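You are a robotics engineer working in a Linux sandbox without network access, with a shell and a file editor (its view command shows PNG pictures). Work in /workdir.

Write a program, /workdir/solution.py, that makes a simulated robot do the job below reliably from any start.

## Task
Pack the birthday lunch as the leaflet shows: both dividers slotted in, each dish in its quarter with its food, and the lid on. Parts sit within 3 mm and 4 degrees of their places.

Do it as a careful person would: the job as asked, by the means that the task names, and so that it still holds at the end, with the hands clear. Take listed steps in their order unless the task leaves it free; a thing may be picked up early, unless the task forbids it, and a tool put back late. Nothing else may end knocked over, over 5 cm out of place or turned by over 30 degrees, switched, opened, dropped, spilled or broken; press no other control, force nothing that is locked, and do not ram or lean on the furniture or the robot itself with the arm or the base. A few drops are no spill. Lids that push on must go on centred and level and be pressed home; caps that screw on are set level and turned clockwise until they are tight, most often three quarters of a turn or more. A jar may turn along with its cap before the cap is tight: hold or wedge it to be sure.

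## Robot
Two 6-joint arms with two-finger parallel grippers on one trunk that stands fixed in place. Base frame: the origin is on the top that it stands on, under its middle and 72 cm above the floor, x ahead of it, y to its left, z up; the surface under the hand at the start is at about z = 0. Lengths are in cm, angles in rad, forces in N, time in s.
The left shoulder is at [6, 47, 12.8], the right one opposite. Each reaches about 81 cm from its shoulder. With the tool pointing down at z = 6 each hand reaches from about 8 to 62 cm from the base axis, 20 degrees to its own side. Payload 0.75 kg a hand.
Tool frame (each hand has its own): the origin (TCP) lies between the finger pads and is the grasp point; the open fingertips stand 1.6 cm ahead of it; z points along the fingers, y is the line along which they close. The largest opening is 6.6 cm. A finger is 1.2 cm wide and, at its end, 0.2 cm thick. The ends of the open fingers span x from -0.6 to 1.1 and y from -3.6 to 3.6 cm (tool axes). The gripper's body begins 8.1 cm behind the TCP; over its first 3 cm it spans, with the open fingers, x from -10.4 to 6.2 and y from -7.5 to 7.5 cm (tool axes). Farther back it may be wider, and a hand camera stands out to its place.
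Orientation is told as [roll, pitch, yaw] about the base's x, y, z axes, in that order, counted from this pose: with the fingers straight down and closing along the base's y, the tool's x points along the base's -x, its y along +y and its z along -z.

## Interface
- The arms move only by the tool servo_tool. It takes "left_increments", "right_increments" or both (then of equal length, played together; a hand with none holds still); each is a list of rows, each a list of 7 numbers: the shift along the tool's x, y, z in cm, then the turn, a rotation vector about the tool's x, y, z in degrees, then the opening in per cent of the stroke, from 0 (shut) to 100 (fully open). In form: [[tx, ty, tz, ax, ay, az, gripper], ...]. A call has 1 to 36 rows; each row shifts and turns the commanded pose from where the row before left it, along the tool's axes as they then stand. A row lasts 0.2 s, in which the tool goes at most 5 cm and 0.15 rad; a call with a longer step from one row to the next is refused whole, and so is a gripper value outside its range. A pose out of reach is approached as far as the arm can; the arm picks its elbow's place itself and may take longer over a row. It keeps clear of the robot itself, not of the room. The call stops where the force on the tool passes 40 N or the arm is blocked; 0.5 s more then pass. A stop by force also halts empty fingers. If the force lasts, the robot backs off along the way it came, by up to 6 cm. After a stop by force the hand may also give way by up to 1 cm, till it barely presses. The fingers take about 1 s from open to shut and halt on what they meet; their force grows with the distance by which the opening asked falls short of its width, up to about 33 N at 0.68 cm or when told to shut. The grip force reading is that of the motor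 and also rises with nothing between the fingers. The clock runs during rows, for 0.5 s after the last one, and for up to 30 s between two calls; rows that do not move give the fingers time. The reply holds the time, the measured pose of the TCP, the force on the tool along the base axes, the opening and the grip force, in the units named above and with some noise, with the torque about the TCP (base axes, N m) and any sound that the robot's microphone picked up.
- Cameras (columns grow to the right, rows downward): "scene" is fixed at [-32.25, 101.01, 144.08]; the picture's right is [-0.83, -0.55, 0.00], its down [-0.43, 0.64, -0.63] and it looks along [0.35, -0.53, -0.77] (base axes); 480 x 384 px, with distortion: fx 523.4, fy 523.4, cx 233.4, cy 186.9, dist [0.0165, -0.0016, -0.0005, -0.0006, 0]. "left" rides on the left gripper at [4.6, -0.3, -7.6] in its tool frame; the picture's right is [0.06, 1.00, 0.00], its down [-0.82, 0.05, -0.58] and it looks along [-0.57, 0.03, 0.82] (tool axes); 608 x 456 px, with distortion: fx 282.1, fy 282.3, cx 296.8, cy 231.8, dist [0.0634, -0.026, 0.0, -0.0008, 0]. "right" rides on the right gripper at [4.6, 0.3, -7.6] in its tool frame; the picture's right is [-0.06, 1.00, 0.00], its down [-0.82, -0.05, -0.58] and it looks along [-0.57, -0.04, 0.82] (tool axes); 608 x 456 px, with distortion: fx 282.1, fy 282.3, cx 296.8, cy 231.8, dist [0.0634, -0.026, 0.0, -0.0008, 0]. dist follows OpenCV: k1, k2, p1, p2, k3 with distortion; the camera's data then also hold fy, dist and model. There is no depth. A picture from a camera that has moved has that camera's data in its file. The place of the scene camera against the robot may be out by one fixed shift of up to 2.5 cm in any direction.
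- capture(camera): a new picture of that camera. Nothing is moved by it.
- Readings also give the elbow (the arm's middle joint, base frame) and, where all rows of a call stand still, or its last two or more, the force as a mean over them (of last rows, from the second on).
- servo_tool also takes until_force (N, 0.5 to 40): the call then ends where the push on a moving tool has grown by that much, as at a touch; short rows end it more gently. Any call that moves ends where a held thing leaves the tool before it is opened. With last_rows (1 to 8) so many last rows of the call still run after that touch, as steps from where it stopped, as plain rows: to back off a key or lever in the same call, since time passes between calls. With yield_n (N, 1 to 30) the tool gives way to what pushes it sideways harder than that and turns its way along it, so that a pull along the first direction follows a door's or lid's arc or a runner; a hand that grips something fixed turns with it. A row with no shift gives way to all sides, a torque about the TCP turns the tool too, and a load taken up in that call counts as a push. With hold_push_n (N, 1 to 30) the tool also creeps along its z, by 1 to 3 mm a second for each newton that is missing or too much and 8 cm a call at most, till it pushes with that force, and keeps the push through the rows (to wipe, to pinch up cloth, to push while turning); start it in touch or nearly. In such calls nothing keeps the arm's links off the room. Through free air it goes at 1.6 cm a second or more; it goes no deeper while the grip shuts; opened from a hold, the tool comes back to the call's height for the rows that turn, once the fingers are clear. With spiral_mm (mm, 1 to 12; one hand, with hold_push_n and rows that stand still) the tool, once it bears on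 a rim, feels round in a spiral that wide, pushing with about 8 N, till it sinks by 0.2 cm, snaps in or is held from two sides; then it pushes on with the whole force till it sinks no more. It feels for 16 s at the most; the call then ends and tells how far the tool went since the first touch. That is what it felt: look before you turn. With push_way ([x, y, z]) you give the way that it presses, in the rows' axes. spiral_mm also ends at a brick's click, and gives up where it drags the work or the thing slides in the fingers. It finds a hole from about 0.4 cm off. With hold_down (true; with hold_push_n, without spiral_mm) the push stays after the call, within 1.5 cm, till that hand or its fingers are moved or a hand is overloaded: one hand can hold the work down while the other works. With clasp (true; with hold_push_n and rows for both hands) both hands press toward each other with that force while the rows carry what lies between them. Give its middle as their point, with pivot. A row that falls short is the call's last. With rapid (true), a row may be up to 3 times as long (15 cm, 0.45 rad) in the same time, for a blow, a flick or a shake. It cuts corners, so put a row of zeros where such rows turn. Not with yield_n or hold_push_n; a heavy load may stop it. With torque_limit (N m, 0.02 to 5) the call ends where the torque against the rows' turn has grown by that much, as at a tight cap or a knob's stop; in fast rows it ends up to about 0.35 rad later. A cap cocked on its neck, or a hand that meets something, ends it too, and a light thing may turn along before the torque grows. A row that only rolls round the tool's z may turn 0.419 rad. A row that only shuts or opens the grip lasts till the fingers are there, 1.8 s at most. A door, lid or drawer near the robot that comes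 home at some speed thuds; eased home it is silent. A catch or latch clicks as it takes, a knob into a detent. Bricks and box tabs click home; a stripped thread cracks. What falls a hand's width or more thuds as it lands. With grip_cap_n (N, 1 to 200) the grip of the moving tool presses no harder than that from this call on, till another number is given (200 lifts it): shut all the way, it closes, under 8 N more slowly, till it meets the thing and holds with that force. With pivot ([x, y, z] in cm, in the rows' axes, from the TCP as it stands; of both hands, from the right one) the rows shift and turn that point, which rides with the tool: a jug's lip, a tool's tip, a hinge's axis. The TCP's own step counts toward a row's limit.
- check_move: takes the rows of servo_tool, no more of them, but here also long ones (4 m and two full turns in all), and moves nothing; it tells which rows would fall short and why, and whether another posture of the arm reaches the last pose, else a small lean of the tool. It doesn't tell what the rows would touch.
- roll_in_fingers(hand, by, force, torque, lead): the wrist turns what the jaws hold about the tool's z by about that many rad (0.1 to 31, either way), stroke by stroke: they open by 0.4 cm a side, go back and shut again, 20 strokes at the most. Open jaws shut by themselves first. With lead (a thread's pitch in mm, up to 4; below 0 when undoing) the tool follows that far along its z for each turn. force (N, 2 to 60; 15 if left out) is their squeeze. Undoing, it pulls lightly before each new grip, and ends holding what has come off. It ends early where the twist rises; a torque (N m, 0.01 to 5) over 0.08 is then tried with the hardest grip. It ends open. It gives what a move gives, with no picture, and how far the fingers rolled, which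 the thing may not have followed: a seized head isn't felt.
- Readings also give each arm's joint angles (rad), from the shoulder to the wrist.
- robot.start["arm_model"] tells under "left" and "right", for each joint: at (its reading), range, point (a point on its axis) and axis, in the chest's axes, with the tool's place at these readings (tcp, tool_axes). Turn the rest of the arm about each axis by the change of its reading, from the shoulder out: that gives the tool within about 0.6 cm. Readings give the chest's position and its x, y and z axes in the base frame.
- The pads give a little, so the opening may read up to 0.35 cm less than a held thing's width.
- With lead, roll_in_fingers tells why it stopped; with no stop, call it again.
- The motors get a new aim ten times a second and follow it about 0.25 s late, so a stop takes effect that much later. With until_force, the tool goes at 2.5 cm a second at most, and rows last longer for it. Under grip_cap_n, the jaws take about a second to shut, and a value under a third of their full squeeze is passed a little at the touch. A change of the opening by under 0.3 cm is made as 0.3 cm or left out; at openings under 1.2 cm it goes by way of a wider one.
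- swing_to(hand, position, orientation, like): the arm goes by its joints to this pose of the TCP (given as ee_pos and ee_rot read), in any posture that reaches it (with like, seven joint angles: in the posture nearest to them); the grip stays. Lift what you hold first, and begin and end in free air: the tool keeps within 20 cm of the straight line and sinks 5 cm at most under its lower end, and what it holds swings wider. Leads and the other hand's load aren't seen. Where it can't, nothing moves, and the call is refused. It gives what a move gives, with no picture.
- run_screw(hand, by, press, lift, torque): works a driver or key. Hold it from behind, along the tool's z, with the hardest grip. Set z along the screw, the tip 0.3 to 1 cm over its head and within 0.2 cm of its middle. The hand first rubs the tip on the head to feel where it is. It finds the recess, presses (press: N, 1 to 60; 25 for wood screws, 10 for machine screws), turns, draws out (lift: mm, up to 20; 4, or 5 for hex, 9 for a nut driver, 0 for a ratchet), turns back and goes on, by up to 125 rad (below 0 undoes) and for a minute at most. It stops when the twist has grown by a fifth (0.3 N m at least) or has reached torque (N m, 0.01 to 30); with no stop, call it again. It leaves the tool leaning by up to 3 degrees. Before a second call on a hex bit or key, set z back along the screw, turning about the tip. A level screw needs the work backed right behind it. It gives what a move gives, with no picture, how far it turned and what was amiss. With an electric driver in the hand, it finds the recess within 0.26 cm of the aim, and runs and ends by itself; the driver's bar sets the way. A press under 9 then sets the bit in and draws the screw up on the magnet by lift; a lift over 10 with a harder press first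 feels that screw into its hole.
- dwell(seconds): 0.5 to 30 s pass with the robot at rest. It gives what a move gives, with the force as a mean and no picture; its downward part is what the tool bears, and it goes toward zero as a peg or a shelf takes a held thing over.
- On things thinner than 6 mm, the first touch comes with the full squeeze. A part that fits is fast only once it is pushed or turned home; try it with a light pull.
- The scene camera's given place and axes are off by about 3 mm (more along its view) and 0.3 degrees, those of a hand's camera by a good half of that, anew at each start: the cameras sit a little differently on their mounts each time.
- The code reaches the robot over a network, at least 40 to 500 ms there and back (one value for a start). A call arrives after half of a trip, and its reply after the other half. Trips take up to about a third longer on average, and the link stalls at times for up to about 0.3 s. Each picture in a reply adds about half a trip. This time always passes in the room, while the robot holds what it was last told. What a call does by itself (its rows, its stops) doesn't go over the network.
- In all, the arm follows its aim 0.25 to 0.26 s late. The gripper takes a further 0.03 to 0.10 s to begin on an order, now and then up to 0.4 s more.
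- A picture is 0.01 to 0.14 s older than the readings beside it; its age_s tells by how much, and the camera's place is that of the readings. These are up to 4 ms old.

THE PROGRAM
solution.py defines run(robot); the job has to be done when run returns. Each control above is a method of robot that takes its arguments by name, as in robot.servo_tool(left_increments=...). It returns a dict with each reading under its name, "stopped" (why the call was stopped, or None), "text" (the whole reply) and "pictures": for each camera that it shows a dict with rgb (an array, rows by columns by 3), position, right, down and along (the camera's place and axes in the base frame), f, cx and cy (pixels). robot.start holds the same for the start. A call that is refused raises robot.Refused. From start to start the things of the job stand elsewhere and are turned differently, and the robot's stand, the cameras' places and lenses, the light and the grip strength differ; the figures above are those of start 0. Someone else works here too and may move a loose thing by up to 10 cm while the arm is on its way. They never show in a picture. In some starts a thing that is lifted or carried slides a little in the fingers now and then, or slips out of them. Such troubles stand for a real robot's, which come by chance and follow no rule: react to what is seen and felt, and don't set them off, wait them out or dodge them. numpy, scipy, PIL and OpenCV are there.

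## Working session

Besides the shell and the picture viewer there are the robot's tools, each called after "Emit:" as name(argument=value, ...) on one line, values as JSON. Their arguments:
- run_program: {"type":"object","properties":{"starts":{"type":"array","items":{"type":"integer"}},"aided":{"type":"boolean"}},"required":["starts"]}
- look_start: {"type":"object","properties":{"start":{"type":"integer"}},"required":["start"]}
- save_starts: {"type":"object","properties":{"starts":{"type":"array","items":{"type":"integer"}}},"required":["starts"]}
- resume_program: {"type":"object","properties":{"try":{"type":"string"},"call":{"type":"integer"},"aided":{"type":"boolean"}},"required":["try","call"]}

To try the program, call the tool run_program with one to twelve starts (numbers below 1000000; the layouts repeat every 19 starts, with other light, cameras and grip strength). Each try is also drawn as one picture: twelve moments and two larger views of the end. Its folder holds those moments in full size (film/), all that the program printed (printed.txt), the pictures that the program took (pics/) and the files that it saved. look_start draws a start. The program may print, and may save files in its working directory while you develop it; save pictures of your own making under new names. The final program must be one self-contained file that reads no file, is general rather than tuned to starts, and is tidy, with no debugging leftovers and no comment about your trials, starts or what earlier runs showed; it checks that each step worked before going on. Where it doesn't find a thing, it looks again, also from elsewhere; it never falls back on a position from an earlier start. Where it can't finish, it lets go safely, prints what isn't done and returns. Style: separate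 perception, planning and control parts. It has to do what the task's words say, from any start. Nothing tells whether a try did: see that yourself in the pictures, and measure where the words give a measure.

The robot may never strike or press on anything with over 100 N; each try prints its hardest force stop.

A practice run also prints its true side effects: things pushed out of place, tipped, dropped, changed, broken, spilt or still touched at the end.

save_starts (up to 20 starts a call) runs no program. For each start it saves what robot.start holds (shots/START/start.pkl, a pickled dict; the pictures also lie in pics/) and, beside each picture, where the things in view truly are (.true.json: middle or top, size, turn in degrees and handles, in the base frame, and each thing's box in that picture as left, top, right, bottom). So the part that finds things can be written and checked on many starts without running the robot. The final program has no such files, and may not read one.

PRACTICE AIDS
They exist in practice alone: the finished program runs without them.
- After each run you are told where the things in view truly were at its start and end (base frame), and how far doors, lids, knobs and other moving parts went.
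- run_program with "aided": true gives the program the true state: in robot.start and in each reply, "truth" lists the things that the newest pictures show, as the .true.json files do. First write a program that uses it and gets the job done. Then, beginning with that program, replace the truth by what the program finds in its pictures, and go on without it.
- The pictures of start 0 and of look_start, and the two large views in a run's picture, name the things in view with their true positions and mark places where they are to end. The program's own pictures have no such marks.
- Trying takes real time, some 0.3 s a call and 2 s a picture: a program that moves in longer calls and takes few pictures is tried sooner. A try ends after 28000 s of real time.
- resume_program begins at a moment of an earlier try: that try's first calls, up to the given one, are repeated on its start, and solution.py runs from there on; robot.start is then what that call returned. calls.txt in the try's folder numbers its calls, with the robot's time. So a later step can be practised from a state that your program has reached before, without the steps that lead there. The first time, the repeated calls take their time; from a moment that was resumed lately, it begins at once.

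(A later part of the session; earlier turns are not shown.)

```bash
cd /workdir && cat src/f_plan.py src/g_arm.py
```

```text
CRUISE = CASE_HEIGHT + 1.7
FULL_OPENING = 6.6
SIDES = {"left": 1, "right": -1}

# Points on the outside of one finger (with the jaws shut) and of the hand's body.
FINGER_POINTS = np.array([(x, y, FINGERTIP - h) for h in np.r_[0:4:0.3, 4.4:8:0.8] for x, y in (
    (-0.2 - 0.353 * h, 0.09 * h), (-0.2 - 0.353 * h, min(0.15 + 0.39 * h, 2.8)), (0.33, min(0.25 + 0.4 * h, 2.8)),
    (0.85 + 0.21 * h, min(0.32 + 0.4 * h, 2.8)), (0.85 + 0.21 * h, 0.09 * h))])
BODY_POINTS = np.array([(x, y, z) for z in (-8.1, -12.0) for xs, ys in (
    (np.linspace(-10.4, 6.2, 8), (-3, 3)), ((-3, 3), (-7.5, -5, 5, 7.5))) for x in xs for y in ys])

# Directions in the tool frame along which a camera sees past the fingers.
ONE_SIGHT = np.array([[-0.25, 0, 1]])
STEREO_SIGHTS = np.array([[-0.14, -0.2, 1], [-0.36, 0.2, 1]])

# Points of the table to search over, and spots where a thing may be put down on its way.
# Both are given for the left side, and hold mirrored for the right.
LOOKOUTS = ((14, 14), (29, 12), (34, 36), (42, 14), (22, 34), (22, 58), (40, 56), (8, 26))
RELAY_SPOTS = ((11.5, 0), (11.5, 5), (11.5, 10), (11.5, 18), (9, 9), (18, 0), (25, 0), (32, 0), (37, 0),
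               (18, 7), (25, 7), (35, 6), (9, 13))
RELAY_COST = 5.0

# Where the hands meet to pass a thing on, and attitudes to choose from for that.
MEETING = np.array([24.0, 0.0, 20.0])
ATTITUDES = Rotation.random(1500, random_state=0).as_matrix()
PASSING_GAP = 1.3


def hand_points(tools, openings):
    """Points on the fingers and the body, for each of some poses and openings."""
    finger = FINGER_POINTS + np.multiply.outer(np.broadcast_to(openings, len(tools)), (0, 0.5, 0))[:, None]
    points = np.hstack([finger, finger * (1, -1, 1), np.tile(BODY_POINTS, (len(tools), 1, 1))])
    return points @ tools[:, :3, :3].transpose(0, 2, 1) + tools[:, None, :3, 3]


def way_out(tools):
    """The most upward direction in which open fingers slide off what is between them."""
    return unit(UP - tools[..., 2, 1, None] * tools[..., :3, 1])


def hands_crowding(first, second):
    """The cost of two hands, given by their points, being so near each other."""
    margins = np.where(np.arange(len(first)) < 2 * len(FINGER_POINTS), 0.25, 2.0)
    gap = (cdist(first, second) - margins - margins[:, None]).min()
    return 16 * max(0.7 - gap, 0) ** 2 if gap > 0 else np.inf


@cache
def holds_of(kind):
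    """The ways to hold a kind of thing: the tool's poses in its frame, their widths and costs."""
    pitches = [0] + [way * pitch * DEG for pitch in (6, 12, 18, 25, 35, 45, 55, 70, 90) for way in (1, -1)]
    ways = []
    for grip, flip, pitch in itertools.product(kind.grips, (np.pi / 2, -np.pi / 2), pitches):
        axes = turn(grip.lean * np.cross(UP, heading(grip.closing))) @ hand_axes(grip.closing + flip, pitch)
        ways.append((pose(grip.point, axes) @ pose(-PAD), grip.width, grip.cost))
    return [np.array(column) for column in zip(*ways)]


@dataclass
class Leg:
    """One carry of a thing."""
    hand: str
    hold: np.ndarray   # the tool's pose in the thing's frame
    width: float
    end: np.ndarray    # where the thing is set down: in the case's frame if that is its goal
    to_goal: bool
    cost: float
    then: "Leg" = None   # the other hand's leg, if that takes the thing over in the air


class Planner:
    """Chooses hands, holds, viewpoints and ways through the air."""

    def __init__(self, world):
        self.world, self.kinematics = world, world.calibration.kinematics

    # ---- ways

    @staticmethod
    def parking(hand):
        return pose((27, 44 * SIDES[hand], 16), hand_axes(0))

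    @staticmethod
    def aloft(tool, load=()):
        """The pose, raised till the hand and the points of its load pass over everything."""
        lowest = apply(tool, np.vstack([FINGER_POINTS, BODY_POINTS, *load]))[:, 2].min()
        return raised(tool, max(CRUISE - lowest, 0))

    def crossing(self, hand, q, target, load=()):
        """Joint angles that take the tool to the target through free air: in a straight line,
        else joint by joint, in a bow that leads up or away from the trunk."""
        arm, forward = self.kinematics[hand], partial(self.world.calibration.tool, hand)
        speed = 3.0 if len(load) else 4.5
        ways = [partial(arm.line, q, target, speed, forward)]
        ways += [partial(arm.bow, q, target, speed, forward, up, out) for out in (0, 0.4) for up in (0.1, 0.25, 0.45)]
        for way in ways:
            with suppress(Trouble):
                joints = way()
                points = np.array([apply(forward(row), np.vstack([FINGER_POINTS[:5], BODY_POINTS, *load]))
                                   for row in (q, *joints)])
                gaps = np.minimum(self.world.clearance(points), points[..., 2] - CRUISE + 1.5).min(1)
                if gaps.min() > min(0.5, gaps[0] - 0.2, gaps[-1] - 0.2):
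                    return joints
        raise Trouble("there is no free way to a pose")

    # ---- viewpoints

    def viewpoints(self, hand, camera, point, distance, sights, yaw, along=None):
        """Tool poses from which the camera sees a point along each of the sights, with a yaw near the
        given one. A long thing's heading may be given: it is to lie across the picture."""
        yaws, pitches = (grid.ravel() for grid in np.meshgrid(np.arange(0, 360, 15) * DEG, np.arange(-30, 65, 7) * DEG))
        axes = np.array([hand_axes(*angles) for angles in zip(yaws, pitches)])
        steepness = -(axes @ unit(sights.mean(0)))[:, 2]
        cost = 14 * (1 - steepness) + 0.5 * (1 - np.cos(yaws - yaw))
        if along is not None:
            cost += 4 * np.cos(yaws - along) ** 2
        options = []
        for sight in unit(sights):
            tools = np.tile(np.eye(4), (len(axes), 1, 1))
            tools[:, :3, :3], tools[:, :3, 3] = axes, point - axes @ (distance * sight + camera)
            points = hand_points(tools, FULL_OPENING)
            tools[:, 2, 3] += np.maximum(CRUISE - points[..., 2].min(1), 0)
            gaps = self.world.clearance(hand_points(tools, FULL_OPENING)).min(1)
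            cost += 0.4 * self.kinematics[hand].strain(tools)
            cost += np.where(gaps > 0.8, 0.5 * np.maximum(1.7 - gaps, 0), np.inf)
            options.append(tools)
        return [tools[cost.argmin()] for tools in options], cost.min()

    def rim_standpoint(self, view, tool, least_rise):
        """A pose near the given one from which the camera sees sides of the case's rim of both
        directions, past what hides parts of the given view."""
        shifts = np.array(list(itertools.product(range(-8, 9, 2), range(-8, 9, 2), (least_rise, least_rise + 3))))
        tools, rim = np.array([shifted(tool, shift) for shift in shifts]), apply(self.world.case, RIM_POINTS)
        seen = view.sees(view.lens(np.array([apply(inverse(tool @ view.mount), rim) for tool in tools])),
                         cv2.dilate(view.hidden, np.ones((25, 25))))
        fewest = np.minimum(*(seen[:, RIM_AXES == axis].sum(1) for axis in (0, 1)))
        cost = 0.7 * length(shifts) - np.minimum(fewest, 28) + self.kinematics[view.hand].strain(tools)
        cost[self.world.clearance(hand_points(tools, view.width)).min(1) < 1] = np.inf
        return tools[cost.argmin()] if np.isfinite(cost.min()) else tool

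    # ---- holds

    def room(self, thing, place, tools, openings):
        """The least gap between the hand and all else, for some poses of the tool at a thing.
        A hand that comes in sideways needs more, and along its whole way."""
        points = hand_points(tools, openings)
        floor = min(BOARD_HEIGHT, apply(place, thing.kind.box)[:, 2].max() - 0.6)
        gaps = np.minimum(self.world.clearance(points, thing), points[..., 2] - floor + 0.1)
        sideways = np.abs(tools[:, 2, 1]) > 0.2
        if sideways.any():
            swept = [points[sideways] + back * way_out(tools[sideways])[:, None] for back in np.arange(0, 4.6, 0.75)]
            gaps[sideways] = np.minimum(gaps[sideways], self.world.clearance(np.array(swept), thing).min(0) - 0.1)
        body = apply(inverse(place), points[:, -len(BODY_POINTS):])
        return np.min([gaps.min(1)] + [solid.distance(body).min(1) for solid in thing.kind.solids], 0)

    def opening(self, thing, place, leg):
        """The opening that keeps the fingers as far from the thing as from its neighbours."""
        gaps = np.arange(0.2, 0.85, 0.05)
        openings = np.minimum(leg.width + 2 * gaps, FULL_OPENING)
        room = self.room(thing, place, np.tile(place @ leg.hold, (len(gaps), 1, 1)), openings)
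        return openings[np.argmax((room >= np.minimum(gaps, room[0] - 0.01)) * gaps)]

    def efforts(self, hand, thing, place, usable):
        """For each usable hold, how awkward it is to take a thing or let it go at a place."""
        holds, widths, _ = holds_of(thing.kind)
        tools = place @ holds
        high = tools.copy()
        high[:, 2, 3] += max(CRUISE - place[2, 3], 0)
        lean = angle_between(tools[:, :3, 2], -UP)
        cost = np.maximum(self.kinematics[hand].strain(tools), self.kinematics[hand].strain(high))
        cost = np.where(usable & (lean < 62 * DEG), cost + (lean / (24 * DEG)) ** 2, np.inf)
        chosen = np.flatnonzero(np.isfinite(cost))
        if len(chosen):
            room = self.room(thing, place, tools[chosen], widths[chosen] + 0.4)
            cost[chosen] += np.where(room > -0.25, 16 * np.maximum(0.45 - room, 0) ** 2, np.inf)
        return cost

    def next_leg(self, thing, active, shake=0.0):
        """The next carry on a thing's cheapest way to its goal: straight there, or to a spot
        where it can be taken anew. Shake varies the choice after a failure."""
        holds, widths, costs = holds_of(thing.kind)
        costs = costs + shake * np.random.default_rng(thing.tries).random(len(costs))
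        every, place, goals = np.ones(len(holds), bool), self.world.place(thing), self.world.goals(thing)
        takes = {hand: self.efforts(hand, thing, place, every) + costs + 0.3 * (hand != active) for hand in SIDES}
        puts = {hand: np.array([self.efforts(hand, thing, self.world.case @ goal, every) for goal in goals])
                for hand in SIDES}
        legs = []
        for hand in SIDES:
            total = takes[hand] + puts[hand]
            goal, k = np.unravel_index(total.argmin(), total.shape)
            legs.append(Leg(hand, holds[k], widths[k], goals[goal], True, total.min()))
        if min(leg.cost for leg in legs) > RELAY_COST:
            for relay in self.relays(thing):
                there = {hand: self.efforts(hand, thing, relay, every) for hand in SIDES}
                rest = min((there[hand] + costs + puts[hand].min(0)).min() for hand in SIDES)
                for hand in SIDES:
                    k = (takes[hand] + there[hand]).argmin()
                    cost = takes[hand][k] + there[hand][k] + rest + RELAY_COST
                    legs.append(Leg(hand, holds[k], widths[k], relay, False, cost))
        if not any(np.isfinite(leg.cost) for leg in legs):
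            for giver, taker in itertools.permutations(SIDES):
                legs.append(self.passing(thing.kind, giver, taker, takes[giver]))
        best = min(legs, key=lambda leg: leg.cost)
        if not np.isfinite(best.cost):
            raise Trouble(f"no hand can take the {thing.name} as it lies")
        return best

    def passing(self, kind, giver, taker, takes):
        """A leg that ends in the air, where the other hand takes a thing over from its upper side."""
        holds, widths, costs = holds_of(kind)
        lean = angle_between(holds[:, :3, 2], -UP)
        firsts, seconds = np.argsort(takes)[:20], np.flatnonzero(lean < 28 * DEG)
        places = np.array([pose(MEETING - attitude @ kind.middle, attitude) for attitude in ATTITUDES])
        gives = self.reaching_across(giver, places[:, None] @ holds[firsts]) + takes[firsts]
        gets = self.reaching_across(taker, places[:, None] @ holds[seconds])
        gets += (costs + (lean / (24 * DEG)) ** 2)[seconds]
        hands = [hand_points(holds[chosen], widths[chosen] + PASSING_GAP) for chosen in (firsts, seconds)]
        crowding = np.array([[hands_crowding(first, second) for second in hands[1]] for first in hands[0]])
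        total = gives[:, :, None] + gets[:, None] + crowding
        place, first, second = np.unravel_index(total.argmin(), total.shape)
        then = Leg(taker, holds[seconds[second]], widths[seconds[second]], None, False, 0.0)
        return Leg(giver, holds[firsts[first]], widths[firsts[first]], places[place], False, total.min(), then)

    def reaching_across(self, hand, tools):
        """How awkward some poses are for a hand that has to point toward the other one's side."""
        across = -SIDES[hand] * tools[..., 1, 2]
        cost = self.kinematics[hand].strain(tools.reshape(-1, 4, 4)).reshape(across.shape)
        return np.where((across > 0.3) & (tools[..., 2, 2] < 0.1), cost + 4 * (1 - across), np.inf)

    def refuge(self, thing, leg):
        """A leg that ends a carry early: on the bare table, or where the thing lay before."""
        same = np.abs(holds_of(thing.kind)[0] - leg.hold).max((1, 2)) < 1e-6
        spots = [(relay @ flat_pose(0, 0, 0, yaw), 1)
                 for relay, yaw in itertools.product(self.relays(thing), thing.kind.like_turns[:5])]
        spots.append((thing.origin, 50 * (tilt_of(thing.origin) > 6 * DEG or thing.kind.seat == "slot")))
        spots.append((thing.last, 60))
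        costs = [self.efforts(leg.hand, thing, spot, same).min() + extra for spot, extra in spots]
        order = np.argsort(costs + 3 * np.random.default_rng(thing.tries).random(len(costs)) * (not leg.to_goal))
        end = spots[order[0]][0] if np.isfinite(min(costs)) else thing.origin
        return replace(leg, end=end, to_goal=False, then=None)

    def relays(self, thing):
        """Upright poses that touch nothing, at the first few spots of bare table that have room."""
        outline = np.vstack([np.linspace(a, b, 12) for a, b in itertools.combinations(thing.kind.box, 2)])

        def has_room(relay):
            points = apply(relay, outline)
            return self.world.is_bare(points) and self.world.clearance(points, thing).min() > 1

        yaws = np.arange(0, thing.kind.repeat or 0.1, 30 * DEG)
        spots = dict.fromkeys((x, y * side) for x, y in RELAY_SPOTS for side in SIDES.values())
        by_spot = ([*filter(has_room, (flat_pose(x, y, 0, yaw) for yaw in yaws))] for x, y in spots)
        return itertools.chain(*itertools.islice(filter(len, by_spot), 8))


# =====================================================================================
# Control
# =====================================================================================

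def read_pose(reading, hand):
    axes = Rotation.from_euler("xyz", reading[f"{hand}_ee_rot"]).as_matrix() @ FINGERS_DOWN
    return pose(reading[f"{hand}_ee_pos"], axes)


def picture_pose(picture):
    axes = np.c_[picture["right"], picture["down"], picture["along"]]
    return pose(picture["position"], Rotation.from_matrix(axes).as_matrix())


class Arm:
    """Moves one hand to true poses, making up for the joints' friction, and takes its pictures."""

    # By how much a joint's aim has to lead it, going down and going up, at a usual load.
    LEADS = np.array([[-1.8, -30, -12.5, -2.6, -4, -2.4], [1.8, -5, -1.5, 2.6, 4, 2.4]]) * 1e-3
    # Steps smaller than these are not worth trying: the joints stick and slip by more.
    SMALLEST = np.array([0.5, 1, 1, 4, 1.5, 3]) * 1e-3
    NIMBLE = np.array([True, False, False, False, True, True])
    # An upward force of more newtons than this is not the joints' friction.
    BEARING = 12.0

    def __init__(self, robot, hand, calibration):
        self.robot, self.hand, self.calibration = robot, hand, calibration
        self.kinematics = calibration.kinematics[hand]
        self.q = self.kinematics.at
        self.take(robot.start)
        self.aim, self.lead = self.kinematics.forward(self.q), np.zeros(6)
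        self.leads, self.in_step = self.LEADS.copy(), False
        self.opening = 100.0
        self.given_mount = inverse(read_pose(robot.start, hand)) @ picture_pose(robot.start["pictures"][hand])
        self.mount = self.given_mount
        self.last_view_q = self.q

    # ---- readings

    def take(self, reading):
        self.reading = reading
        angles = np.array(reading[f"{self.hand}_joint angles"])[self.kinematics.used]
        self.q = self.kinematics.refine(angles, read_pose(reading, self.hand))

    @property
    def tool(self):
        return self.true_pose(self.q)

    def true_pose(self, q):
        return self.calibration.tool(self.hand, q)

    @property
    def camera(self):
        """The camera's place in the tool frame."""
        return self.mount[:3, 3]

    @property
    def width(self):
        return self.reading[f"{self.hand}_grip_width"]

    @property
    def bears(self):
        """Whether the hand or its load bears on something."""
        return self.reading[f"{self.hand}_ft_force"][2] > self.BEARING

    def holds(self, width):
        """Whether the shut fingers have met something of this width."""
        return abs(self.width - width + 0.1) <= min(0.45, 0.25 + 0.1 * width) and self.width >= 0.4 * width

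    def look(self):
        """Takes a picture. Its pose tells how far the arm has sunk since the last reading; sideways
        the reading is kept, since moves are steered by that and the two differ in their bias."""
        picture = self.robot.capture(camera=self.hand)["pictures"][self.hand]
        tool = picture_pose(picture) @ inverse(self.given_mount)
        tool[:2, 3] = read_pose(self.reading, self.hand)[:2, 3]
        self.q = self.kinematics.refine(self.q, tool)
        self.calibration.arm_moved(self.hand, np.abs(self.q - self.last_view_q).max())
        self.last_view_q = self.q
        return View(picture, self.hand, self.q, self.tool, self.mount, self.width)

    # ---- moves

    def load(self, q):
        """How the friction at q compares with that at a usual load."""
        usual = np.array([0, 6.5, 3.0, 0, 0, 0])
        return np.where(usual > 0, (1 + np.abs(self.kinematics.weight_torques(q))) / (1 + usual), 1)

    def lead_for(self, q, way):
        """The lead of each joint that is to go one way (+1 or -1); those at 0 keep theirs."""
        return np.where(way == 0, self.lead, np.where(way > 0, self.leads[1], self.leads[0]) * self.load(q))

    def resting_lead(self):
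        """The leads at which shoulder and elbow stop creeping, and the other joints stay as they are."""
        kept = self.kinematics.refine(self.q + self.lead, self.aim) - self.q
        return np.where(self.NIMBLE, kept, self.leads.mean(0) * self.load(self.q))

    def send(self, aims, then_open=None, **options):
        """Plays commanded poses, and then perhaps a new opening. Returns why the robot stopped, or None."""
        rows, starts = [], []
        for aim in aims:
            step = inverse(self.aim) @ aim
            shift, spin = step[:3, 3], turn_vector(step[:3, :3])
            count = int(max(length(shift) / 4.9, length(spin) / 0.145)) + 1
            for k in range(count):
                starts.append(self.aim @ pose(shift * k / count, turn(spin * k / count)))
                rows.append([*(turn(-spin * k / count) @ shift / count), *(spin / count / DEG), self.opening])
            self.aim = aim
        if then_open is not None:
            self.opening = then_open
            rows, starts = rows + [[0] * 6 + [then_open]] * 2, starts + [self.aim] * 2
        for first in range(0, len(rows), 36):
            chunk = [[float(value) for value in row] for row in rows[first:first + 36]]
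            try:
                self.take(self.robot.servo_tool(**{f"{self.hand}_increments": chunk}, **options))
            except self.robot.Refused as refusal:
                self.aim = starts[first]
                raise Trouble(f"a move was refused: {refusal}") from refusal
            stopped = self.reading["stopped"]
            if stopped:
                self.aim, self.in_step = self.aim_after_stop(stopped, starts[first:], chunk), False
                self.lead = self.kinematics.refine(self.q, self.aim) - self.q
                return stopped
        return None

    def aim_after_stop(self, reason, starts, rows):
        measured = read_pose(self.reading, self.hand)
        if "row's line" not in reason:
            return measured
        index = int(reason.split("row ")[1].split()[0].rstrip(":")) - 1
        shift, spin = np.array(rows[index][:3]), np.array(rows[index][3:6]) * DEG
        share = apply(inverse(starts[index]), measured[:3, 3]) @ shift / max(shift @ shift, 1e-9)
        return starts[index] @ pose(shift * share, turn(spin * np.clip(share, 0, 1)))

    def synchronise(self):
        """Makes the commanded pose known exactly. The hand has to be in free air."""
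        angles = Rotation.from_matrix(self.aim[:3, :3] @ FINGERS_DOWN).as_euler("xyz")
        with suppress(self.robot.Refused):
            self.take(self.robot.swing_to(hand=self.hand, position=self.aim[:3, 3].tolist(),
                                          orientation=angles.tolist()))
            self.in_step = True

    def follow(self, joints, rest=0, **options):
        """Goes through joint angles, one row each. Tells whether a touch that was felt for ended it."""
        aims, anchor, way = [], self.q.copy(), np.zeros(6)
        for q in joints:
            moving = np.abs(q - anchor) > np.maximum(self.SMALLEST, 2e-3)
            way[moving], anchor[moving] = np.sign(q - anchor)[moving], q[moving]
            self.lead = self.lead_for(q, way)
            aims.append(self.kinematics.forward(q + self.lead))
        before = self.q
        stopped = self.send(aims + aims[-1:] * rest, **options)
        if stopped and "until_force" in options and "row's line" in stopped:
            return True
        if stopped:
            raise Trouble(f"the {self.hand} arm stopped: {stopped}")
        if np.abs(joints[-1] - self.q).max() > 0.15:
            self.aim, self.lead, self.in_step = read_pose(self.reading, self.hand), np.zeros(6), False
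            raise Trouble(f"the {self.hand} arm did not follow its path")
        if "until_force" not in options:
            self.learn(joints[-1], way * (np.abs(joints[-1] - before) > 0.01), 0.4)
        return False

    def learn(self, wanted, way, gain):
        if self.bears:
            return
        short = np.clip(wanted - self.q, -0.012, 0.012) / self.load(self.q)
        for row, sign in enumerate((-1, 1)):
            self.leads[row] += np.where(way == sign, gain * short, 0)
        self.leads = np.clip(self.leads, self.LEADS - 0.02, self.LEADS + 0.02)

    def move(self, target, speed=3.0, rest=0, **options):
        return self.follow(self.kinematics.line(self.q, target, speed, self.true_pose), rest, **options)

    def trace(self, targets):
        """Goes through some poses that lie close together."""
        joints = [self.q]
        for target in targets:
            joints.append(self.kinematics.solve(target, joints[-1], self.true_pose))
        self.follow(np.array(joints[1:]))

    def settle(self, target, aside=0.06, height=0.12, spin=0.8 * DEG, tilt=1.2 * DEG, tries=10):
        """Corrects the pose in small steps till the pads are within some tolerances of the target, or the hand
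        bears on something. Once height and tilt are good, shoulder and elbow rest, since they stick the most."""
        for _ in range(tries):
            error = step_between(self.tool @ pose(PAD), target @ pose(PAD))
            rough = abs(error[2]) > height or length(error[3:5]) > tilt
            if not rough and length(error[:2]) < aside and abs(error[5]) < spin:
                return True
            if self.bears:
                break
            jacobian = self.kinematics.jacobian(self.q)
            jacobian[:3] += np.cross(jacobian[3:].T, self.tool[:3, :3] @ PAD).T
            used = np.ones(6, bool) if rough else self.NIMBLE
            weights = np.array([1, 1, 1, 15, 15, 15] if rough else [1, 1, 0.3, 2, 2, 15])
            change = np.zeros(6)
            change[used] = np.linalg.lstsq(jacobian[:, used] * weights[:, None], error * weights, rcond=1e-4)[0]
            change *= np.abs(change) > self.SMALLEST
            wanted, way = self.q + change, np.sign(change)
            self.lead = np.where(way == 0, self.resting_lead(), self.lead_for(wanted, way))
            stopped = self.send([self.kinematics.forward(wanted + self.lead)] * 2)
            if stopped:
                raise Trouble(f"the {self.hand} arm stopped: {stopped}")
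            self.learn(wanted, way, 0.3)
        return False

    def grip(self, width, force=None):
        """Lets the arm rest and sets the opening; a force caps the squeeze from now on."""
        self.lead = self.resting_lead()
        self.send([self.kinematics.forward(self.q + self.lead)], np.clip(100 * width / FULL_OPENING, 0, 100),
                  **({"grip_cap_n": force} if force else {}))

    def open(self):
        """Opens the fingers fully in the course of the next move."""
        self.opening = 100.0
```

```bash
cd /workdir && cat rl.py; cat t_in.py; ls runs/048_start179 runs/048_start179/pics | head -80; sed -n 55,100p runs/048_start179/calls.txt | cut -c1-200
```

```text
from t_spot import *
def rundir(tag): return sorted(glob.glob(f'/workdir/runs/*{tag}'))[-1]
def load(tag):
    d=rundir(tag); L=pickle.load(open(d+'/log.pkl','rb')); fs=sorted((f for f in glob.glob(d+'/pics/*.png') if '/000_' not in f),key=lambda f:int(f.split('/')[-1].split('_')[0]))
    for l,f in zip(L,fs[len(fs)-len(L):]): l['file']=f
    return {l['n']:l for l in L}
def view(l):
    return mkview({**l,'rgb':cv2.imread(l['file'])[...,::-1]})
def ps(T): return 'None' if T is None else f"({T[0,3]:.2f} {T[1,3]:.2f} {T[2,3]:.2f} y{yaw_of(T)/DEG:.1f} t{tilt_of(T)/DEG:.1f})"
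def show(ims,sc=.75,out='tmp/m.png'):
    ims=[cv2.resize(np.ascontiguousarray(i[::-1,::-1]).astype(np.uint8),None,fx=sc,fy=sc,interpolation=cv2.INTER_AREA if sc<1 else cv2.INTER_CUBIC) for i in ims]
    sheet(ims,out,max(1,int(1500//ims[0].shape[1])))
def dots(im,px,col,r=1):
    for p in px: cv2.circle(im,(int(p[0]*8),int(p[1]*8)),int(8*r),col,-1,16,3)
if __name__=='__main__':
    L=load(sys.argv[1]); show([view(L[n]).rgb for n in eval(sys.argv[2])],float(sys.argv[3]) if len(sys.argv)>3 else .75)
# offline evaluation of in-case / on-board sightings against truth
from rl import *
import re
def tpose(t):
    return flat_pose(t['centre'][0],t['centre'][1],t['foot_top_z'][0],t['yaw']*DEG)
def cases(tag,words=('locate','seated')):
    L=load(tag); ns=sorted(L); out=[]
    for line in open(rundir(tag)+'/events.txt'):
        m=re.match(r'(\d+) (locate|seated) (.*) [lr] (None|[\d.]+/[\d.]+ \((\S+) (\S+) (\S+) y(\S+) t(\S+)\))',line)
        if not m or m[2] not in words or int(m[1]) not in L: continue
        i=ns.index(int(m[1])); l=L[ns[i]]
        est=None if m[4]=='None' else flat_pose(*map(float,m.group(5,6,7)),float(m[8])*DEG)
        out.append(dict(n=ns[i],name=m[3],ls=[L[ns[i-1]],l],est=est,case=L[ns[min(i+1,len(ns)-1)]]['case'],how=m[2]))
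    return out
def truth_of(c,near):
    ts=[t for l in c['ls'][::-1] for t in l['truth']]
    tc=[t for t in ts if 'lunch case' in t['name']]; tt=[t for t in ts if t['name']==NAMES[c['name']]]
    if not tt: return None,None
    return tpose(min(tt,key=lambda t:length(np.array(t['centre'])-near[:3,3]))), tpose(tc[0]) if tc else None
class FakeCal:
    kinematics={}
    def __init__(s,case): s.case=case
def mkworld(l,case):
    w=World(FakeCal(case)); w.case_known=True
    for t,(name,place,packed,trust) in zip(w.things,l['things']): t.place,t.packed,t.trust=place,packed,trust
    return w
def pick(w,c):
    ts=[t for t in w.things if t.name==c['name']]
    if len(ts)==1: return ts[0]
    if c['est'] is None: return None
    return min(ts,key=lambda t:99 if t.place is None else length(w.place(t)[:3,3]-c['est'][:3,3]))
def evaluate(tags,names=None,incase=True,quiet=False):
    from collections import defaultdict
    R=defaultdict(list)
    for tag in tags:
        for c in cases(tag):
            if names and not any(n in c['name'] for n in names): continue
            w=mkworld(c['ls'][1],c['case']); t=pick(w,c)
            if t is None or t.place is None or (t.packed is not None)!=incase: continue
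            vs=[view(l) for l in c['ls']]
            s=w.locate_seated(t,vs) if c['how']=='seated' else w.locate(t,vs)
            if s is None: print(tag,c['n'],c['name'],None); continue
            T,C=truth_of(c,s.place)
            if T is None or C is None and incase: continue
            if incase:
                if abs(wrap(yaw_of(C)-yaw_of(c['case'])))>2: C=C@flat_pose(0,0,0,np.pi)
                a,b=inverse(c['case'])@s.place,inverse(C)@T
            else: a,b=s.place,T
            e=np.r_[a[:3,3]-b[:3,3],wrap(yaw_of(a)-yaw_of(b),t.kind.period or 1e-9)/DEG,tilt_of(a)/DEG,s.score,s.seen]
            R[tag,c['name']].append(e)
            if not quiet: print(tag,c['n'],c['name'],e)
    for k,v in R.items(): print(k[0][-7:],k[1].ljust(13),len(v),'mean',np.mean(v,0),'sd',np.std(v,0)[:4],'min',np.min(v,0)[5].round(2))
def overlay(v,kind,T,reach=3,blocked=None):
    im=v.rgb.astype(np.uint8).copy()
    for pa in kind.patches:
        P,nm,off,tr,_,_,_=patch_edges(v,T,pa,reach,blocked); px=v.project(P)
        dots(im,px[(tr>0)&(abs(off)<1)],(0,255,255),.6); dots(im,px[(tr>0)&(abs(off)>=1)],(255,255,0),.6); dots(im,px[tr==0],(255,0,255),.6)
    return im
runs/048_start179:
calls.txt
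events.txt
film
film.png
log.pkl
pics
printed.txt
solution.py
texts.txt

runs/048_start179/pics:
000_left.json
000_left.png
000_right.json
000_right.png
000_scene.json
000_scene.png
006_left.json
006_left.png
008_left.json
008_left.png
010_left.json
010_left.png
015_right.json
015_right.png
018_right.json
018_right.png
020_right.json
020_right.png
023_right.json
023_right.png
028_right.json
028_right.png
034_right.json
034_right.png
039_left.json
039_left.png
042_left.json
042_left.png
044_left.json
044_left.png
047_left.json
047_left.png
049_left.json
049_left.png
054_left.json
054_left.png
063_left.json
063_left.png
068_left.json
068_left.png
072_left.json
072_left.png
076_left.json
076_left.png
085_left.json
085_left.png
101_left.json
101_left.png
103_left.json
103_left.png
105_left.json
105_left.png
110_right.json
110_right.png
112_right.json
112_right.png
115_right.json
115_right.png
120_left.json
120_left.png
122_left.json
122_left.png
127_right.json
127_right.png
129_right.json
129_right.png
131_right.json
131_right.png
55 124.8 s servo_tool
56 125.0 s capture
57 126.7 s servo_tool
58 129.2 s servo_tool
59 129.4 s capture
60 131.2 s servo_tool
61 132.9 s servo_tool
62 135.0 s servo_tool
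63 140.7 s servo_tool
64 142.9 s servo_tool
65 144.2 s servo_tool
66 147.0 s servo_tool
67 147.2 s capture
68 150.3 s servo_tool
69 153.0 s servo_tool
70 154.1 s servo_tool
71 155.2 s servo_tool
72 156.3 s servo_tool
73 157.4 s servo_tool
74 158.5 s servo_tool
75 161.6 s servo_tool
76 163.1 s servo_tool
77 164.4 s servo_tool
78 165.3 s swing_to
79 167.9 s servo_tool
80 168.1 s capture
81 170.3 s servo_tool
82 170.5 s capture
83 172.1 s servo_tool
84 172.3 s capture
85 177.1 s servo_tool
86 178.0 s swing_to
87 180.8 s servo_tool
88 180.9 s capture
89 185.8 s servo_tool
90 186.0 s capture
91 187.6 s servo_tool
92 187.8 s capture
93 194.1 s servo_tool
94 195.0 s swing_to
95 198.8 s servo_tool
96 198.9 s capture
97 200.6 s servo_tool
98 200.8 s capture
99 206.9 s servo_tool
100 207.8 s swing_to
```

```bash
cd /workdir && cat src/c_view.py src/d_calib.py; cat dev.py
```

```text
# =====================================================================================
# Perception
# =====================================================================================

# One finger in the tool frame, with the jaws shut: its two convex pieces, and three
# straight edges by which the camera's mount is measured.
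FINGERTIP = 1.6
PAD = np.array([0.33, 0, 1.15])
FINGER_PIECES = (
    np.array([[.85, 0, 1.65], [-.2, 0, 1.6], [.85, .32, 1.65], [2.1, .5, -4.1], [2.05, 2.6, -4.1],
              [-2.7, .7, -5.5], [-2.7, 2.8, -5.5]]),
    np.array([[2.1, .5, -4.1], [2.1, 2.75, -4.1], [2.7, .55, -4.7], [2.7, 2.75, -4.7], [2.9, .6, -5.4],
              [2.9, 2.8, -5.4], [2.1, .7, -6.2], [2.1, 2.8, -6.2], [-2.7, .7, -5.5], [-2.7, 2.8, -5.5]]))
FINGER_EDGES = (((-.359, .066, 1.0), (-1.771, .449, -3.0), 30),
                ((.946, .548, 1.0), (1.658, 1.905, -2.4), 30),
                ((.2, .004, 1.601), (.7, .02, 1.64), 6))


def on_finger(points, side, width):
    return (np.asarray(points) + (0, width / 2, 0)) * (1, side, 1)


class View:
    """A hand camera's picture, with the arm's joints, tool pose and opening when it was taken."""

    def __init__(self, picture, hand, q, tool, mount, width):
        self.rgb = np.asarray(picture["rgb"], np.float32)
        self.focal = np.array([picture["f"], picture.get("fy", picture["f"])])
        self.centre = np.array([picture["cx"], picture["cy"]])
        self.dist = np.asarray(picture.get("dist", np.zeros(5)), float)
        self.hand, self.q, self.tool, self.width, self.painted = hand, q, tool, width, {}
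        self.remount(mount)

    def remount(self, mount):
        """Sets the camera's pose in the tool frame."""
        self.mount = mount
        self.hidden = self.finger_mask()

    @property
    def camera(self):
        return self.tool @ self.mount

    @property
    def eye(self):
        return self.camera[:3, 3]

    def lens(self, points):
        """Pixels of points that are given in the camera's frame."""
        xy = points[..., :2] / np.maximum(points[..., 2:], 0.05)
        x, y = xy[..., 0], xy[..., 1]
        k1, k2, p1, p2, k3 = self.dist
        r2 = np.minimum(x * x + y * y, 2.2)
        gain = 1 + r2 * (k1 + r2 * (k2 + r2 * k3))
        bent = np.stack([x * gain + 2 * p1 * x * y + p2 * (r2 + 2 * x * x),
                         y * gain + p1 * (r2 + 2 * y * y) + 2 * p2 * x * y], -1)
        return bent * self.focal + self.centre

    def project(self, points):
        return self.lens(apply(inverse(self.camera), points))

    def on_level(self, pixels, z):
        """Where the rays through the pixels meet the level z."""
        matrix = np.array([[self.focal[0], 0, self.centre[0]], [0, self.focal[1], self.centre[1]], [0, 0, 1]])
        xy = cv2.undistortPoints(np.asarray(pixels, float).reshape(-1, 1, 2), matrix, self.dist)[:, 0]
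        rays = np.c_[xy, np.ones(len(xy))] @ self.camera[:3, :3].T
        return self.eye + rays * ((z - self.eye[2]) / np.minimum(rays[:, 2], -0.02))[:, None]

    def hide(self, points):
        """Leaves the hull of some points out of what is looked at."""
        self.hidden = self.hidden | cv2.dilate(self.hull_mask(points), np.ones((9, 9), np.uint8))

    def hull_mask(self, points):
        """The pixels that the convex hull of some points covers."""
        mask = np.zeros(self.rgb.shape[:2], np.uint8)
        pixels = np.clip(self.project(points), -2e4, 2e4)
        cv2.fillConvexPoly(mask, cv2.convexHull(np.round(pixels).astype(np.int32)), 1)
        return mask

    def finger_mask(self):
        mask = np.zeros(self.rgb.shape[:2], np.uint8)
        for side, piece in itertools.product((1, -1), FINGER_PIECES):
            mask |= self.hull_mask(apply(self.tool, on_finger(piece, side, self.width)))
        return cv2.dilate(mask, np.ones((5, 5), np.uint8))

    def sample(self, image, pixels):
        if image.ndim == 3:
            return np.stack([self.sample(image[..., k], pixels) for k in range(3)], -1)
        return map_coordinates(image, [pixels[..., 1], pixels[..., 0]], order=1, mode="nearest")

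    def paint(self, names):
        """For each pixel, how far (0 to 1) it shows one of these paints."""
        if names == LIT and names not in self.painted:
            shade = cv2.GaussianBlur(np.log(self.rgb[..., :2] + 12).sum(2), (0, 0), 0.7)
            self.painted[LIT] = np.clip(4 * cv2.morphologyEx(shade, cv2.MORPH_TOPHAT, np.ones((15, 15))), 0, 1)
        if names not in self.painted:
            hsv = cv2.cvtColor(cv2.GaussianBlur(self.rgb, (0, 0), 0.6) / 255, cv2.COLOR_RGB2HSV)
            hsv[..., 0] = (hsv[..., 0] + 70) % 360 - 70
            hsv[..., 2] /= np.percentile(hsv[..., 2][self.hidden == 0], 85)
            out = np.zeros(self.hidden.shape, np.float32)
            for name in names:
                *ranges, softness = PAINTS[name]
                low, high = np.array(ranges, np.float32).T
                margin = np.minimum(hsv - low, high - hsv) / np.float32([7, softness, 0.16])
                out += np.clip(margin + 0.5, 0, 1).prod(2)
            self.painted[names] = np.minimum(out, 1)
        return self.painted[names]

    def sees(self, pixels, hidden=None):
        hidden = self.hidden if hidden is None else hidden
        return map_coordinates(hidden, [pixels[..., 1], pixels[..., 0]], order=0, cval=1) == 0


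STEP_PX = 0.5


def search_lines(pixels, normals, reach):
    """Offsets along the normals, and the pixels that lie at them."""
    offsets = np.arange(-reach - 3, reach + 3.01, STEP_PX)
    return offsets, pixels[:, None] + offsets[None, :, None] * normals[:, None]


def slope(profiles):
    return gaussian_filter1d(profiles, 1.6, order=1, axis=1, mode="nearest") / STEP_PX


def best_peaks(offsets, strength, merit, seen):
    """On each line, the place and the merit of the best peak of strength."""
    peak = np.zeros(strength.shape, bool)
    peak[:, 4:-4] = ((strength[:, 1:-1] >= strength[:, :-2]) & (strength[:, 1:-1] > strength[:, 2:]))[:, 3:-3]
    merit = np.where(peak & (maximum_filter1d((~seen).astype(np.uint8), 7, axis=1) == 0), merit, 0)
    rows, k = np.arange(len(merit)), np.clip(merit.argmax(1), 1, len(offsets) - 2)
    a, b, c = strength[rows, k - 1], strength[rows, k], strength[rows, k + 1]
    fine = np.clip(0.5 * (a - c) / np.minimum(a - 2 * b + c, -1e-9), -1, 1)
    return offsets[k] + STEP_PX * fine, merit[rows, k]


def image_normals(view, points, tangents, outward):
    """Pixels of edge points, and the picture's unit normals there that point outward."""
    pixels = view.project(points)
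    along = view.project(points + 0.01 * tangents) - pixels
    normals = unit(np.c_[along[:, 1], -along[:, 0]])
    side = ((view.project(points + 0.01 * outward) - pixels) * normals).sum(1)
    return pixels, normals * np.where(side < 0, -1, 1)[:, None]


def edge_jacobian(view, points, normals, origin):
    """Shift of edge points along their normals (px) for a step of the body about origin."""
    pixels = view.project(points)
    by_shift = np.stack([((view.project(points + 1e-3 * axis) - pixels) * normals).sum(1) / 1e-3
                         for axis in np.eye(3)], 1)
    return np.hstack([by_shift, np.cross(points - origin, by_shift)])


def robust(residuals, scale):
    return 1 / (1 + (residuals / scale) ** 2) ** 2


def measure_mount(views):
    """The camera's true pose in the tool frame, from the fingers' edges in some pictures."""
    given, step = views[0].mount, np.zeros(6)
    prior = np.diag([1 / 0.25 ** 2] * 3 + [1 / 0.002 ** 2] * 3)
    ends = [(np.linspace(a, b, n), np.tile(np.subtract(b, a), (n, 1))) for a, b, n in FINGER_EDGES]
    points, tangents = (np.vstack(part) for part in zip(*ends))
    for reach in (24, 14, 8, 4, 3, 3):
        found = []
        for view, side in itertools.product(views, (1, -1)):
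            view.mount = inverse(nudged(pose(), step)) @ given
            world = apply(view.tool, on_finger(points, side, view.width))
            outward = world - apply(view.tool, on_finger([.3, .3, -1], side, view.width))
            along = (tangents * (1, side, 1)) @ view.tool[:3, :3].T
            pixels, normals = image_normals(view, world, along, outward)
            offsets, lines = search_lines(pixels, normals, reach)
            profiles = view.sample(view.rgb.mean(2), lines)
            rise = slope(profiles)
            dark_so_far = np.roll(np.maximum.accumulate(profiles, axis=1), 5, axis=1) < 100
            inside = view.sees(lines, np.zeros_like(view.hidden))
            offset, merit = best_peaks(offsets, rise, rise * dark_so_far, inside)
            jacobian = edge_jacobian(view, world, normals, view.tool[:3, 3])
            jacobian = jacobian @ np.kron(np.eye(2), view.tool[:3, :3])
            found.append(np.c_[jacobian, offset][merit > 8])
        found = np.vstack(found)
        jacobian, offset, change = found[:, :6], found[:, 6], np.zeros(6)
        for scale in np.geomspace(reach, max(reach / 6, 0.7), 8):
            weights = robust(offset - jacobian @ change, scale)
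            weighted = jacobian.T * weights
            change = np.linalg.solve(weighted @ jacobian + prior, weighted @ offset - prior @ step)
        step += change
    if weights.sum() < 40:
        raise Trouble("the fingers are not plain in the hand's pictures")
    return inverse(nudged(pose(), step)) @ given


def rim_points():
    """Points on the inner edge of the case's rim, their outward directions, and the axes of those."""
    for axis, side in itertools.product((0, 1), (1, -1)):
        outward, along = side * np.eye(3)[axis], np.eye(3)[1 - axis]
        for offset in np.arange(0.4 - CASE_INNER[1 - axis], CASE_INNER[1 - axis] - 0.39, 0.35):
            yield CASE_INNER[axis] * outward + offset * along + CASE_HEIGHT * UP, outward, axis


RIM_POINTS, RIM_OUTWARD, RIM_AXES = (np.array(column) for column in zip(*rim_points()))


class Calibration:
    """A Kalman filter for the errors of both arms' readings, together with the case's pose.

    An arm's errors are: joint offsets, joint sag under its weight, a shift of its base, a
    step at its tool, and a remainder that holds only near its present posture.
    """

    SPREAD = np.r_[[0.02] * 3, [0.045] * 3, [0.002, 0.005, 0.005, 0.005], [0.1] * 3,
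                   [0.12] * 3, [0.003] * 3, [0.04] * 3, [0.0022] * 3]
    SIZE = len(SPREAD)
    CASE = slice(2 * SIZE, 2 * SIZE + 3)

    def __init__(self, kinematics):
        self.kinematics = kinematics
        self.part = {hand: slice(i * self.SIZE, (i + 1) * self.SIZE) for i, hand in enumerate(kinematics)}
        self.state = np.zeros(2 * self.SIZE + 3)
        self.spread = np.diag(np.r_[self.SPREAD, self.SPREAD, 1, 1, 1] ** 2)

    @property
    def case(self):
        x, y, yaw = self.state[self.CASE]
        return flat_pose(x, y, 0, yaw)

    def tool(self, hand, q):
        """The true pose of a tool whose joints read q."""
        arm, errors = self.kinematics[hand], self.state[self.part[hand]]
        sag = np.r_[0, errors[6:10], 0] * arm.weight_torques(q)
        tool = shifted(arm.forward(q + errors[:6] + sag), errors[10:13])
        return nudged(tool @ nudged(pose(), errors[13:19]), errors[19:25])

    def sensitivity(self, hand, q):
        """The tool's step for a change of the state."""
        arm = self.kinematics[hand]
        joints = arm.jacobian(q + self.state[self.part[hand]][:6])
        own_axes = np.kron(np.eye(2), self.tool(hand, q)[:3, :3])
        out = np.zeros((6, len(self.state)))
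        out[:, self.part[hand]] = np.hstack(
            [joints, (joints * arm.weight_torques(q))[:, 1:5], np.eye(6)[:, :3], own_axes, np.eye(6)])
        return out

    def arm_moved(self, hand, joint_travel):
        local = np.arange(len(self.state))[self.part[hand]][-6:]
        keep = np.ones(len(self.state))
        keep[local] = 0.97 * np.exp(-joint_travel / 0.8)
        self.state *= keep
        self.spread *= np.outer(keep, keep)
        self.spread[local, local] += (1 - keep[local] ** 2) * self.SPREAD[-6:] ** 2

    def loosen_case(self, shift, spin, guess=None):
        """Allows for the case having moved."""
        self.spread[self.CASE, self.CASE] += np.diag([shift, shift, spin]) ** 2
        if guess is not None:
            self.state[self.CASE] = guess[0, 3], guess[1, 3], yaw_of(guess)

    def rim_jacobian(self, view, points, normals):
        """The shift of points of the rim in a picture for a change of the state."""
        out = -edge_jacobian(view, points, normals, view.tool[:3, 3]) @ self.sensitivity(view.hand, view.q)
        out[:, self.CASE] = edge_jacobian(view, points, normals, self.case[:3, 3])[:, [0, 1, 5]]
        return out

    def fit_rim(self, view, directions):
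        """Updates the filter from the case's rim in a picture. Tells whether the rim was there,
        and showed sides of at least so many directions."""
        start, prior = self.state.copy(), np.linalg.inv(self.spread)
        view.tool = self.tool(view.hand, view.q)
        points, normals, _, _, seen = rim_edges(view, self.case, 1)
        if seen.sum() < 20:
            return False
        jacobian = self.rim_jacobian(view, points[seen], normals[seen])
        doubt = np.sqrt(np.median(((jacobian @ self.spread) * jacobian).sum(1)))
        widest = np.clip(3 * doubt, 9, 50)
        for reach in (*np.geomspace(widest, 3, int(1.6 * np.log(widest))), 3):
            points, normals, offset, found, seen = rim_edges(view, self.case, reach)
            jacobian, offset = self.rim_jacobian(view, points[found], normals[found]), offset[found]
            change, noise = np.zeros(len(start)), max(1.2, reach / 4)
            for scale in np.geomspace(reach, max(reach / 5, 0.9), 8):
                weighted = jacobian.T * robust(offset - jacobian @ change, scale) / noise ** 2
                information = weighted @ jacobian + prior
                change = np.linalg.solve(information, weighted @ offset - prior @ (self.state - start))
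            self.state += change
            view.tool = self.tool(view.hand, view.q)
        self.spread = np.linalg.inv(information)
        good = np.bincount(RIM_AXES[found][np.abs(offset - jacobian @ change) < 1.0], minlength=2)
        due = np.bincount(RIM_AXES[seen], minlength=2)
        surprise = (self.state - start) @ prior @ (self.state - start)
        return (good.sum() > 0.5 * due.sum() and np.all(good > 0.3 * due - 4)
                and np.sum(good >= 12) >= directions and surprise < 45)

    def register(self, view, guesses):
        """Fits the rim where the case is thought to be, else near there, else at each of some
        guesses. Tells whether that worked; if not, all stays as it was."""
        state, spread = self.state.copy(), self.spread.copy()
        options = itertools.chain([(1, 0.01, 0.0005), (2, 0.6, 0.04)], ((2, 1.5, 0.1, guess) for guess in guesses))
        for directions, *loosening in options:
            self.loosen_case(*loosening)
            if self.fit_rim(view, directions):
                return True
            self.state, self.spread = state.copy(), spread.copy()
            view.tool = self.tool(view.hand, view.q)
        return False


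def rim_edges(view, case, reach):
    """Searches for the inner edge of the case's rim, where red meets black."""
    points, outward = apply(case, RIM_POINTS), RIM_OUTWARD @ case[:3, :3].T
    pixels, normals = image_normals(view, points, np.cross(UP, outward), outward)
    offsets, lines = search_lines(pixels, normals, reach)
    red, green = view.sample(view.rgb[..., 0], lines), view.sample(view.rgb[..., 1], lines)
    fall = -slope(red - green)
    purity = (red - green) / (red + 25)
    merit = (np.roll(purity, 5, axis=1) - np.roll(purity, -5, axis=1)) * (np.roll(purity, -5, axis=1) < 0.3)
    offset, merit = best_peaks(offsets, fall, merit * np.sqrt(np.maximum(fall, 0)), view.sees(lines))
    seen = view.sees(pixels + 4 * normals) & view.sees(pixels - 4 * normals)
    return points, normals, offset, merit > 0.35, seen




# ---------------- development wrapper
import pickle,time,traceback
np.set_printoptions(precision=2,suppress=True,linewidth=200)
NAMES={'long divider':'long divider','short divider':'short divider','blue dish':'blue oblong dish','green dish':'green oblong dish','white dish':'white round dish','pink dish':'pink round dish','salmon':'grilled salmon piece','omelette':'omelette slice','pumpkin':'simmered pumpkin piece','rice':'moulded rice','lid':'lacquer lid'}
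LOG=[]; EV=open('events.txt','w')
class Proxy:
    def __init__(s,robot): s.r=robot; s.start=robot.start; s.Refused=robot.Refused; s.n=0; s.f=open('texts.txt','w'); s.truth=None; s.t=0
    def __getattr__(s,name):
        def call(**k):
            out=getattr(s.r,name)(**k); s.n+=1; s.t=out.get('time',s.t)
            if out.get('truth'): s.truth=out['truth']
            lines=[l for l in out['text'].split('\n') if not l.startswith(('left_','right_','chest','time'))]
            h='left' if 'left_increments' in k or k.get('hand')=='left' or k.get('camera')=='left' else 'right'
            s.f.write(f"{s.n} {name} {h} t={out.get('time')} pos={out.get(h+'_ee_pos')} F={out.get(h+'_ft_force')} w={out.get(h+'_grip_width')} ff={out.get(h+'_finger_force')} | {' '.join(lines)[:400]}\n"); s.f.flush()
            return out
        return call
def ev(*a): print(PX.n,*a,file=EV,flush=True)
def ps(T): return 'None' if T is None else f"({T[0,3]:.2f} {T[1,3]:.2f} {T[2,3]:.2f} y{yaw_of(T)/DEG:.1f} t{tilt_of(T)/DEG:.1f})"
def tru(thing,near):
    c=[t for t in PX.truth or [] if t['name']==NAMES[thing.name]]
    if not c or near is None: return ''
    t=min(c,key=lambda t:length(np.array(t['centre'])-near[:3,3])); return f"true({t['centre'][0]} {t['centre'][1]} {t['foot_top_z'][0]} y{t['yaw']} t{t['tilt']})"
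def wrapm(cls,name,after):
    f=getattr(cls,name)
    def g(self,*a,**k):
        r=f(self,*a,**k); after(self,r,*a,**k); return r
    setattr(cls,name,g)
def _look(self,v):
    LOG.append(dict(n=PX.n,hand=v.hand,q=v.q,f=v.focal,c=v.centre,dist=v.dist,width=v.width,view=v,truth=PX.truth,case=PK.world.case.copy(),load=PK.load and PK.load.thing.name,held=PK.load and PK.load.held,
      things=[(t.name,t.place,t.packed,t.trust) for t in PK.world.things]))
    if len(LOG)>14: _strip(LOG[-15])
def _strip(l):
    v=l.pop('view',None)
    if v is not None: l.update(tool=v.tool.copy(),mount=v.mount.copy())
wrapm(Arm,'look',_look)
wrapm(World,'register',lambda s,r,v:ev('  rim',r,ps(s.case)) if not r or VERBOSE else None)
wrapm(World,'locate',lambda s,r,t,vs:ev('locate',t.name,vs[0].hand[0],r and f"{r.score:.2f}/{r.seen:.2f} {ps(r.place)} {tru(t,r.place)}"))
wrapm(World,'locate_seated',lambda s,r,t,vs:ev('seated',t.name,vs[0].hand[0],r and f"{r.score:.2f}/{r.seen:.2f} {ps(r.place)} {tru(t,r.place)}"))
wrapm(Packer,'press_home',lambda s,r,p,v:ev('  pressed',ps(s.arm.tool@s.load.resting),s.arm.reading[s.arm.hand+'_ft_force'],s.arm.reading['stopped']))
_cf=World.confirm
def _confirm(s,t,v,d):
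    a=s.place(t); r=_cf(s,t,v,d); ev('  confirm',f'{r.score:.2f}/{r.seen:.2f}',(step_between(a,t.place)*[1,1,1,57.3,57.3,57.3])[[0,1,2,5]])
World.confirm=_confirm
_st=Packer.steady
def _steady(s,p,**k):
    n=PX.n; r=_st(s,p,**k)
    if not r or k.get('tries',10)>=10: ev('  steady',r,PX.n-n,step_between(p,s.arm.tool@s.load.resting)*[1,1,1,57.3,57.3,57.3])
Packer.steady=_steady
wrapm(Packer,'is_home',lambda s,r,t,lim:t.packed is not None and ev('  home',r,s.world.miss(t)*[1,1,57.3,57.3],ps(t.packed)))
wrapm(Packer,'take',lambda s,r,t,l:ev('  took',l.hand[0],'goal' if l.to_goal else 'pass' if l.then else 'relay',f"cost {l.cost:.1f} pitch {np.degrees(np.arccos(min(1,-l.hold[2,2]))):.0f} w {s.arm.width}"))
_sih=seen_in_hand
def seen_in_hand(kind,view,held,*a,**k):
    r=_sih(kind,view,held,*a,**k); h,sc=r; m=pose(kind.middle); ev('  inhand','SLID' if sc else 'firm',step_between(held@m,h@m)*[1,1,1,57.3,57.3,57.3],tru(PK.load.thing,view.tool@h),ps(view.tool@h) if PX.truth else ''); return r
_print=print
def print(*a,**k):
    _print(*a,**k)
    if 'file' not in k: ev('!!',*a)
wrapm(Packer,'let_go',lambda s,r:ev('  leads',s.arm.hand[0],*np.round((s.arm.leads-Arm.LEADS)*1e3).astype(int)))
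_po=Packer.pass_on
def _pass(s):
    g=s.arm; n=PX.n; ev('  passing',g.hand[0])
    try: _po(s)
    finally: ev('  passed',s.arm.hand[0],'w',s.arm.width)
Packer.pass_on=_pass
VERBOSE=False
def main(pk):
    try: pk.work(); _print('packed')
    except Trouble as e: print('STOPPED',e)
    finally: pk.finish()
def run(robot):
    global PX,PK
    PX=Proxy(robot)
    if 'left' not in robot.start.get('pictures',{}) or 'right' not in robot.start['pictures']:
        st={**robot.start,**robot.dwell(seconds=0.5)}; st['pictures']={h:robot.capture(camera=h)['pictures'][h] for h in SIDES}; PX.start=st
    PK=Packer(PX)
    try: main(PK)
    except Exception: _print(traceback.format_exc()[-900:]); ev(traceback.format_exc())
    finally:
        for l in LOG: _strip(l)
        pickle.dump(LOG,open('log.pkl','wb')); _print('calls',PX.n,'t',PX.t)
```

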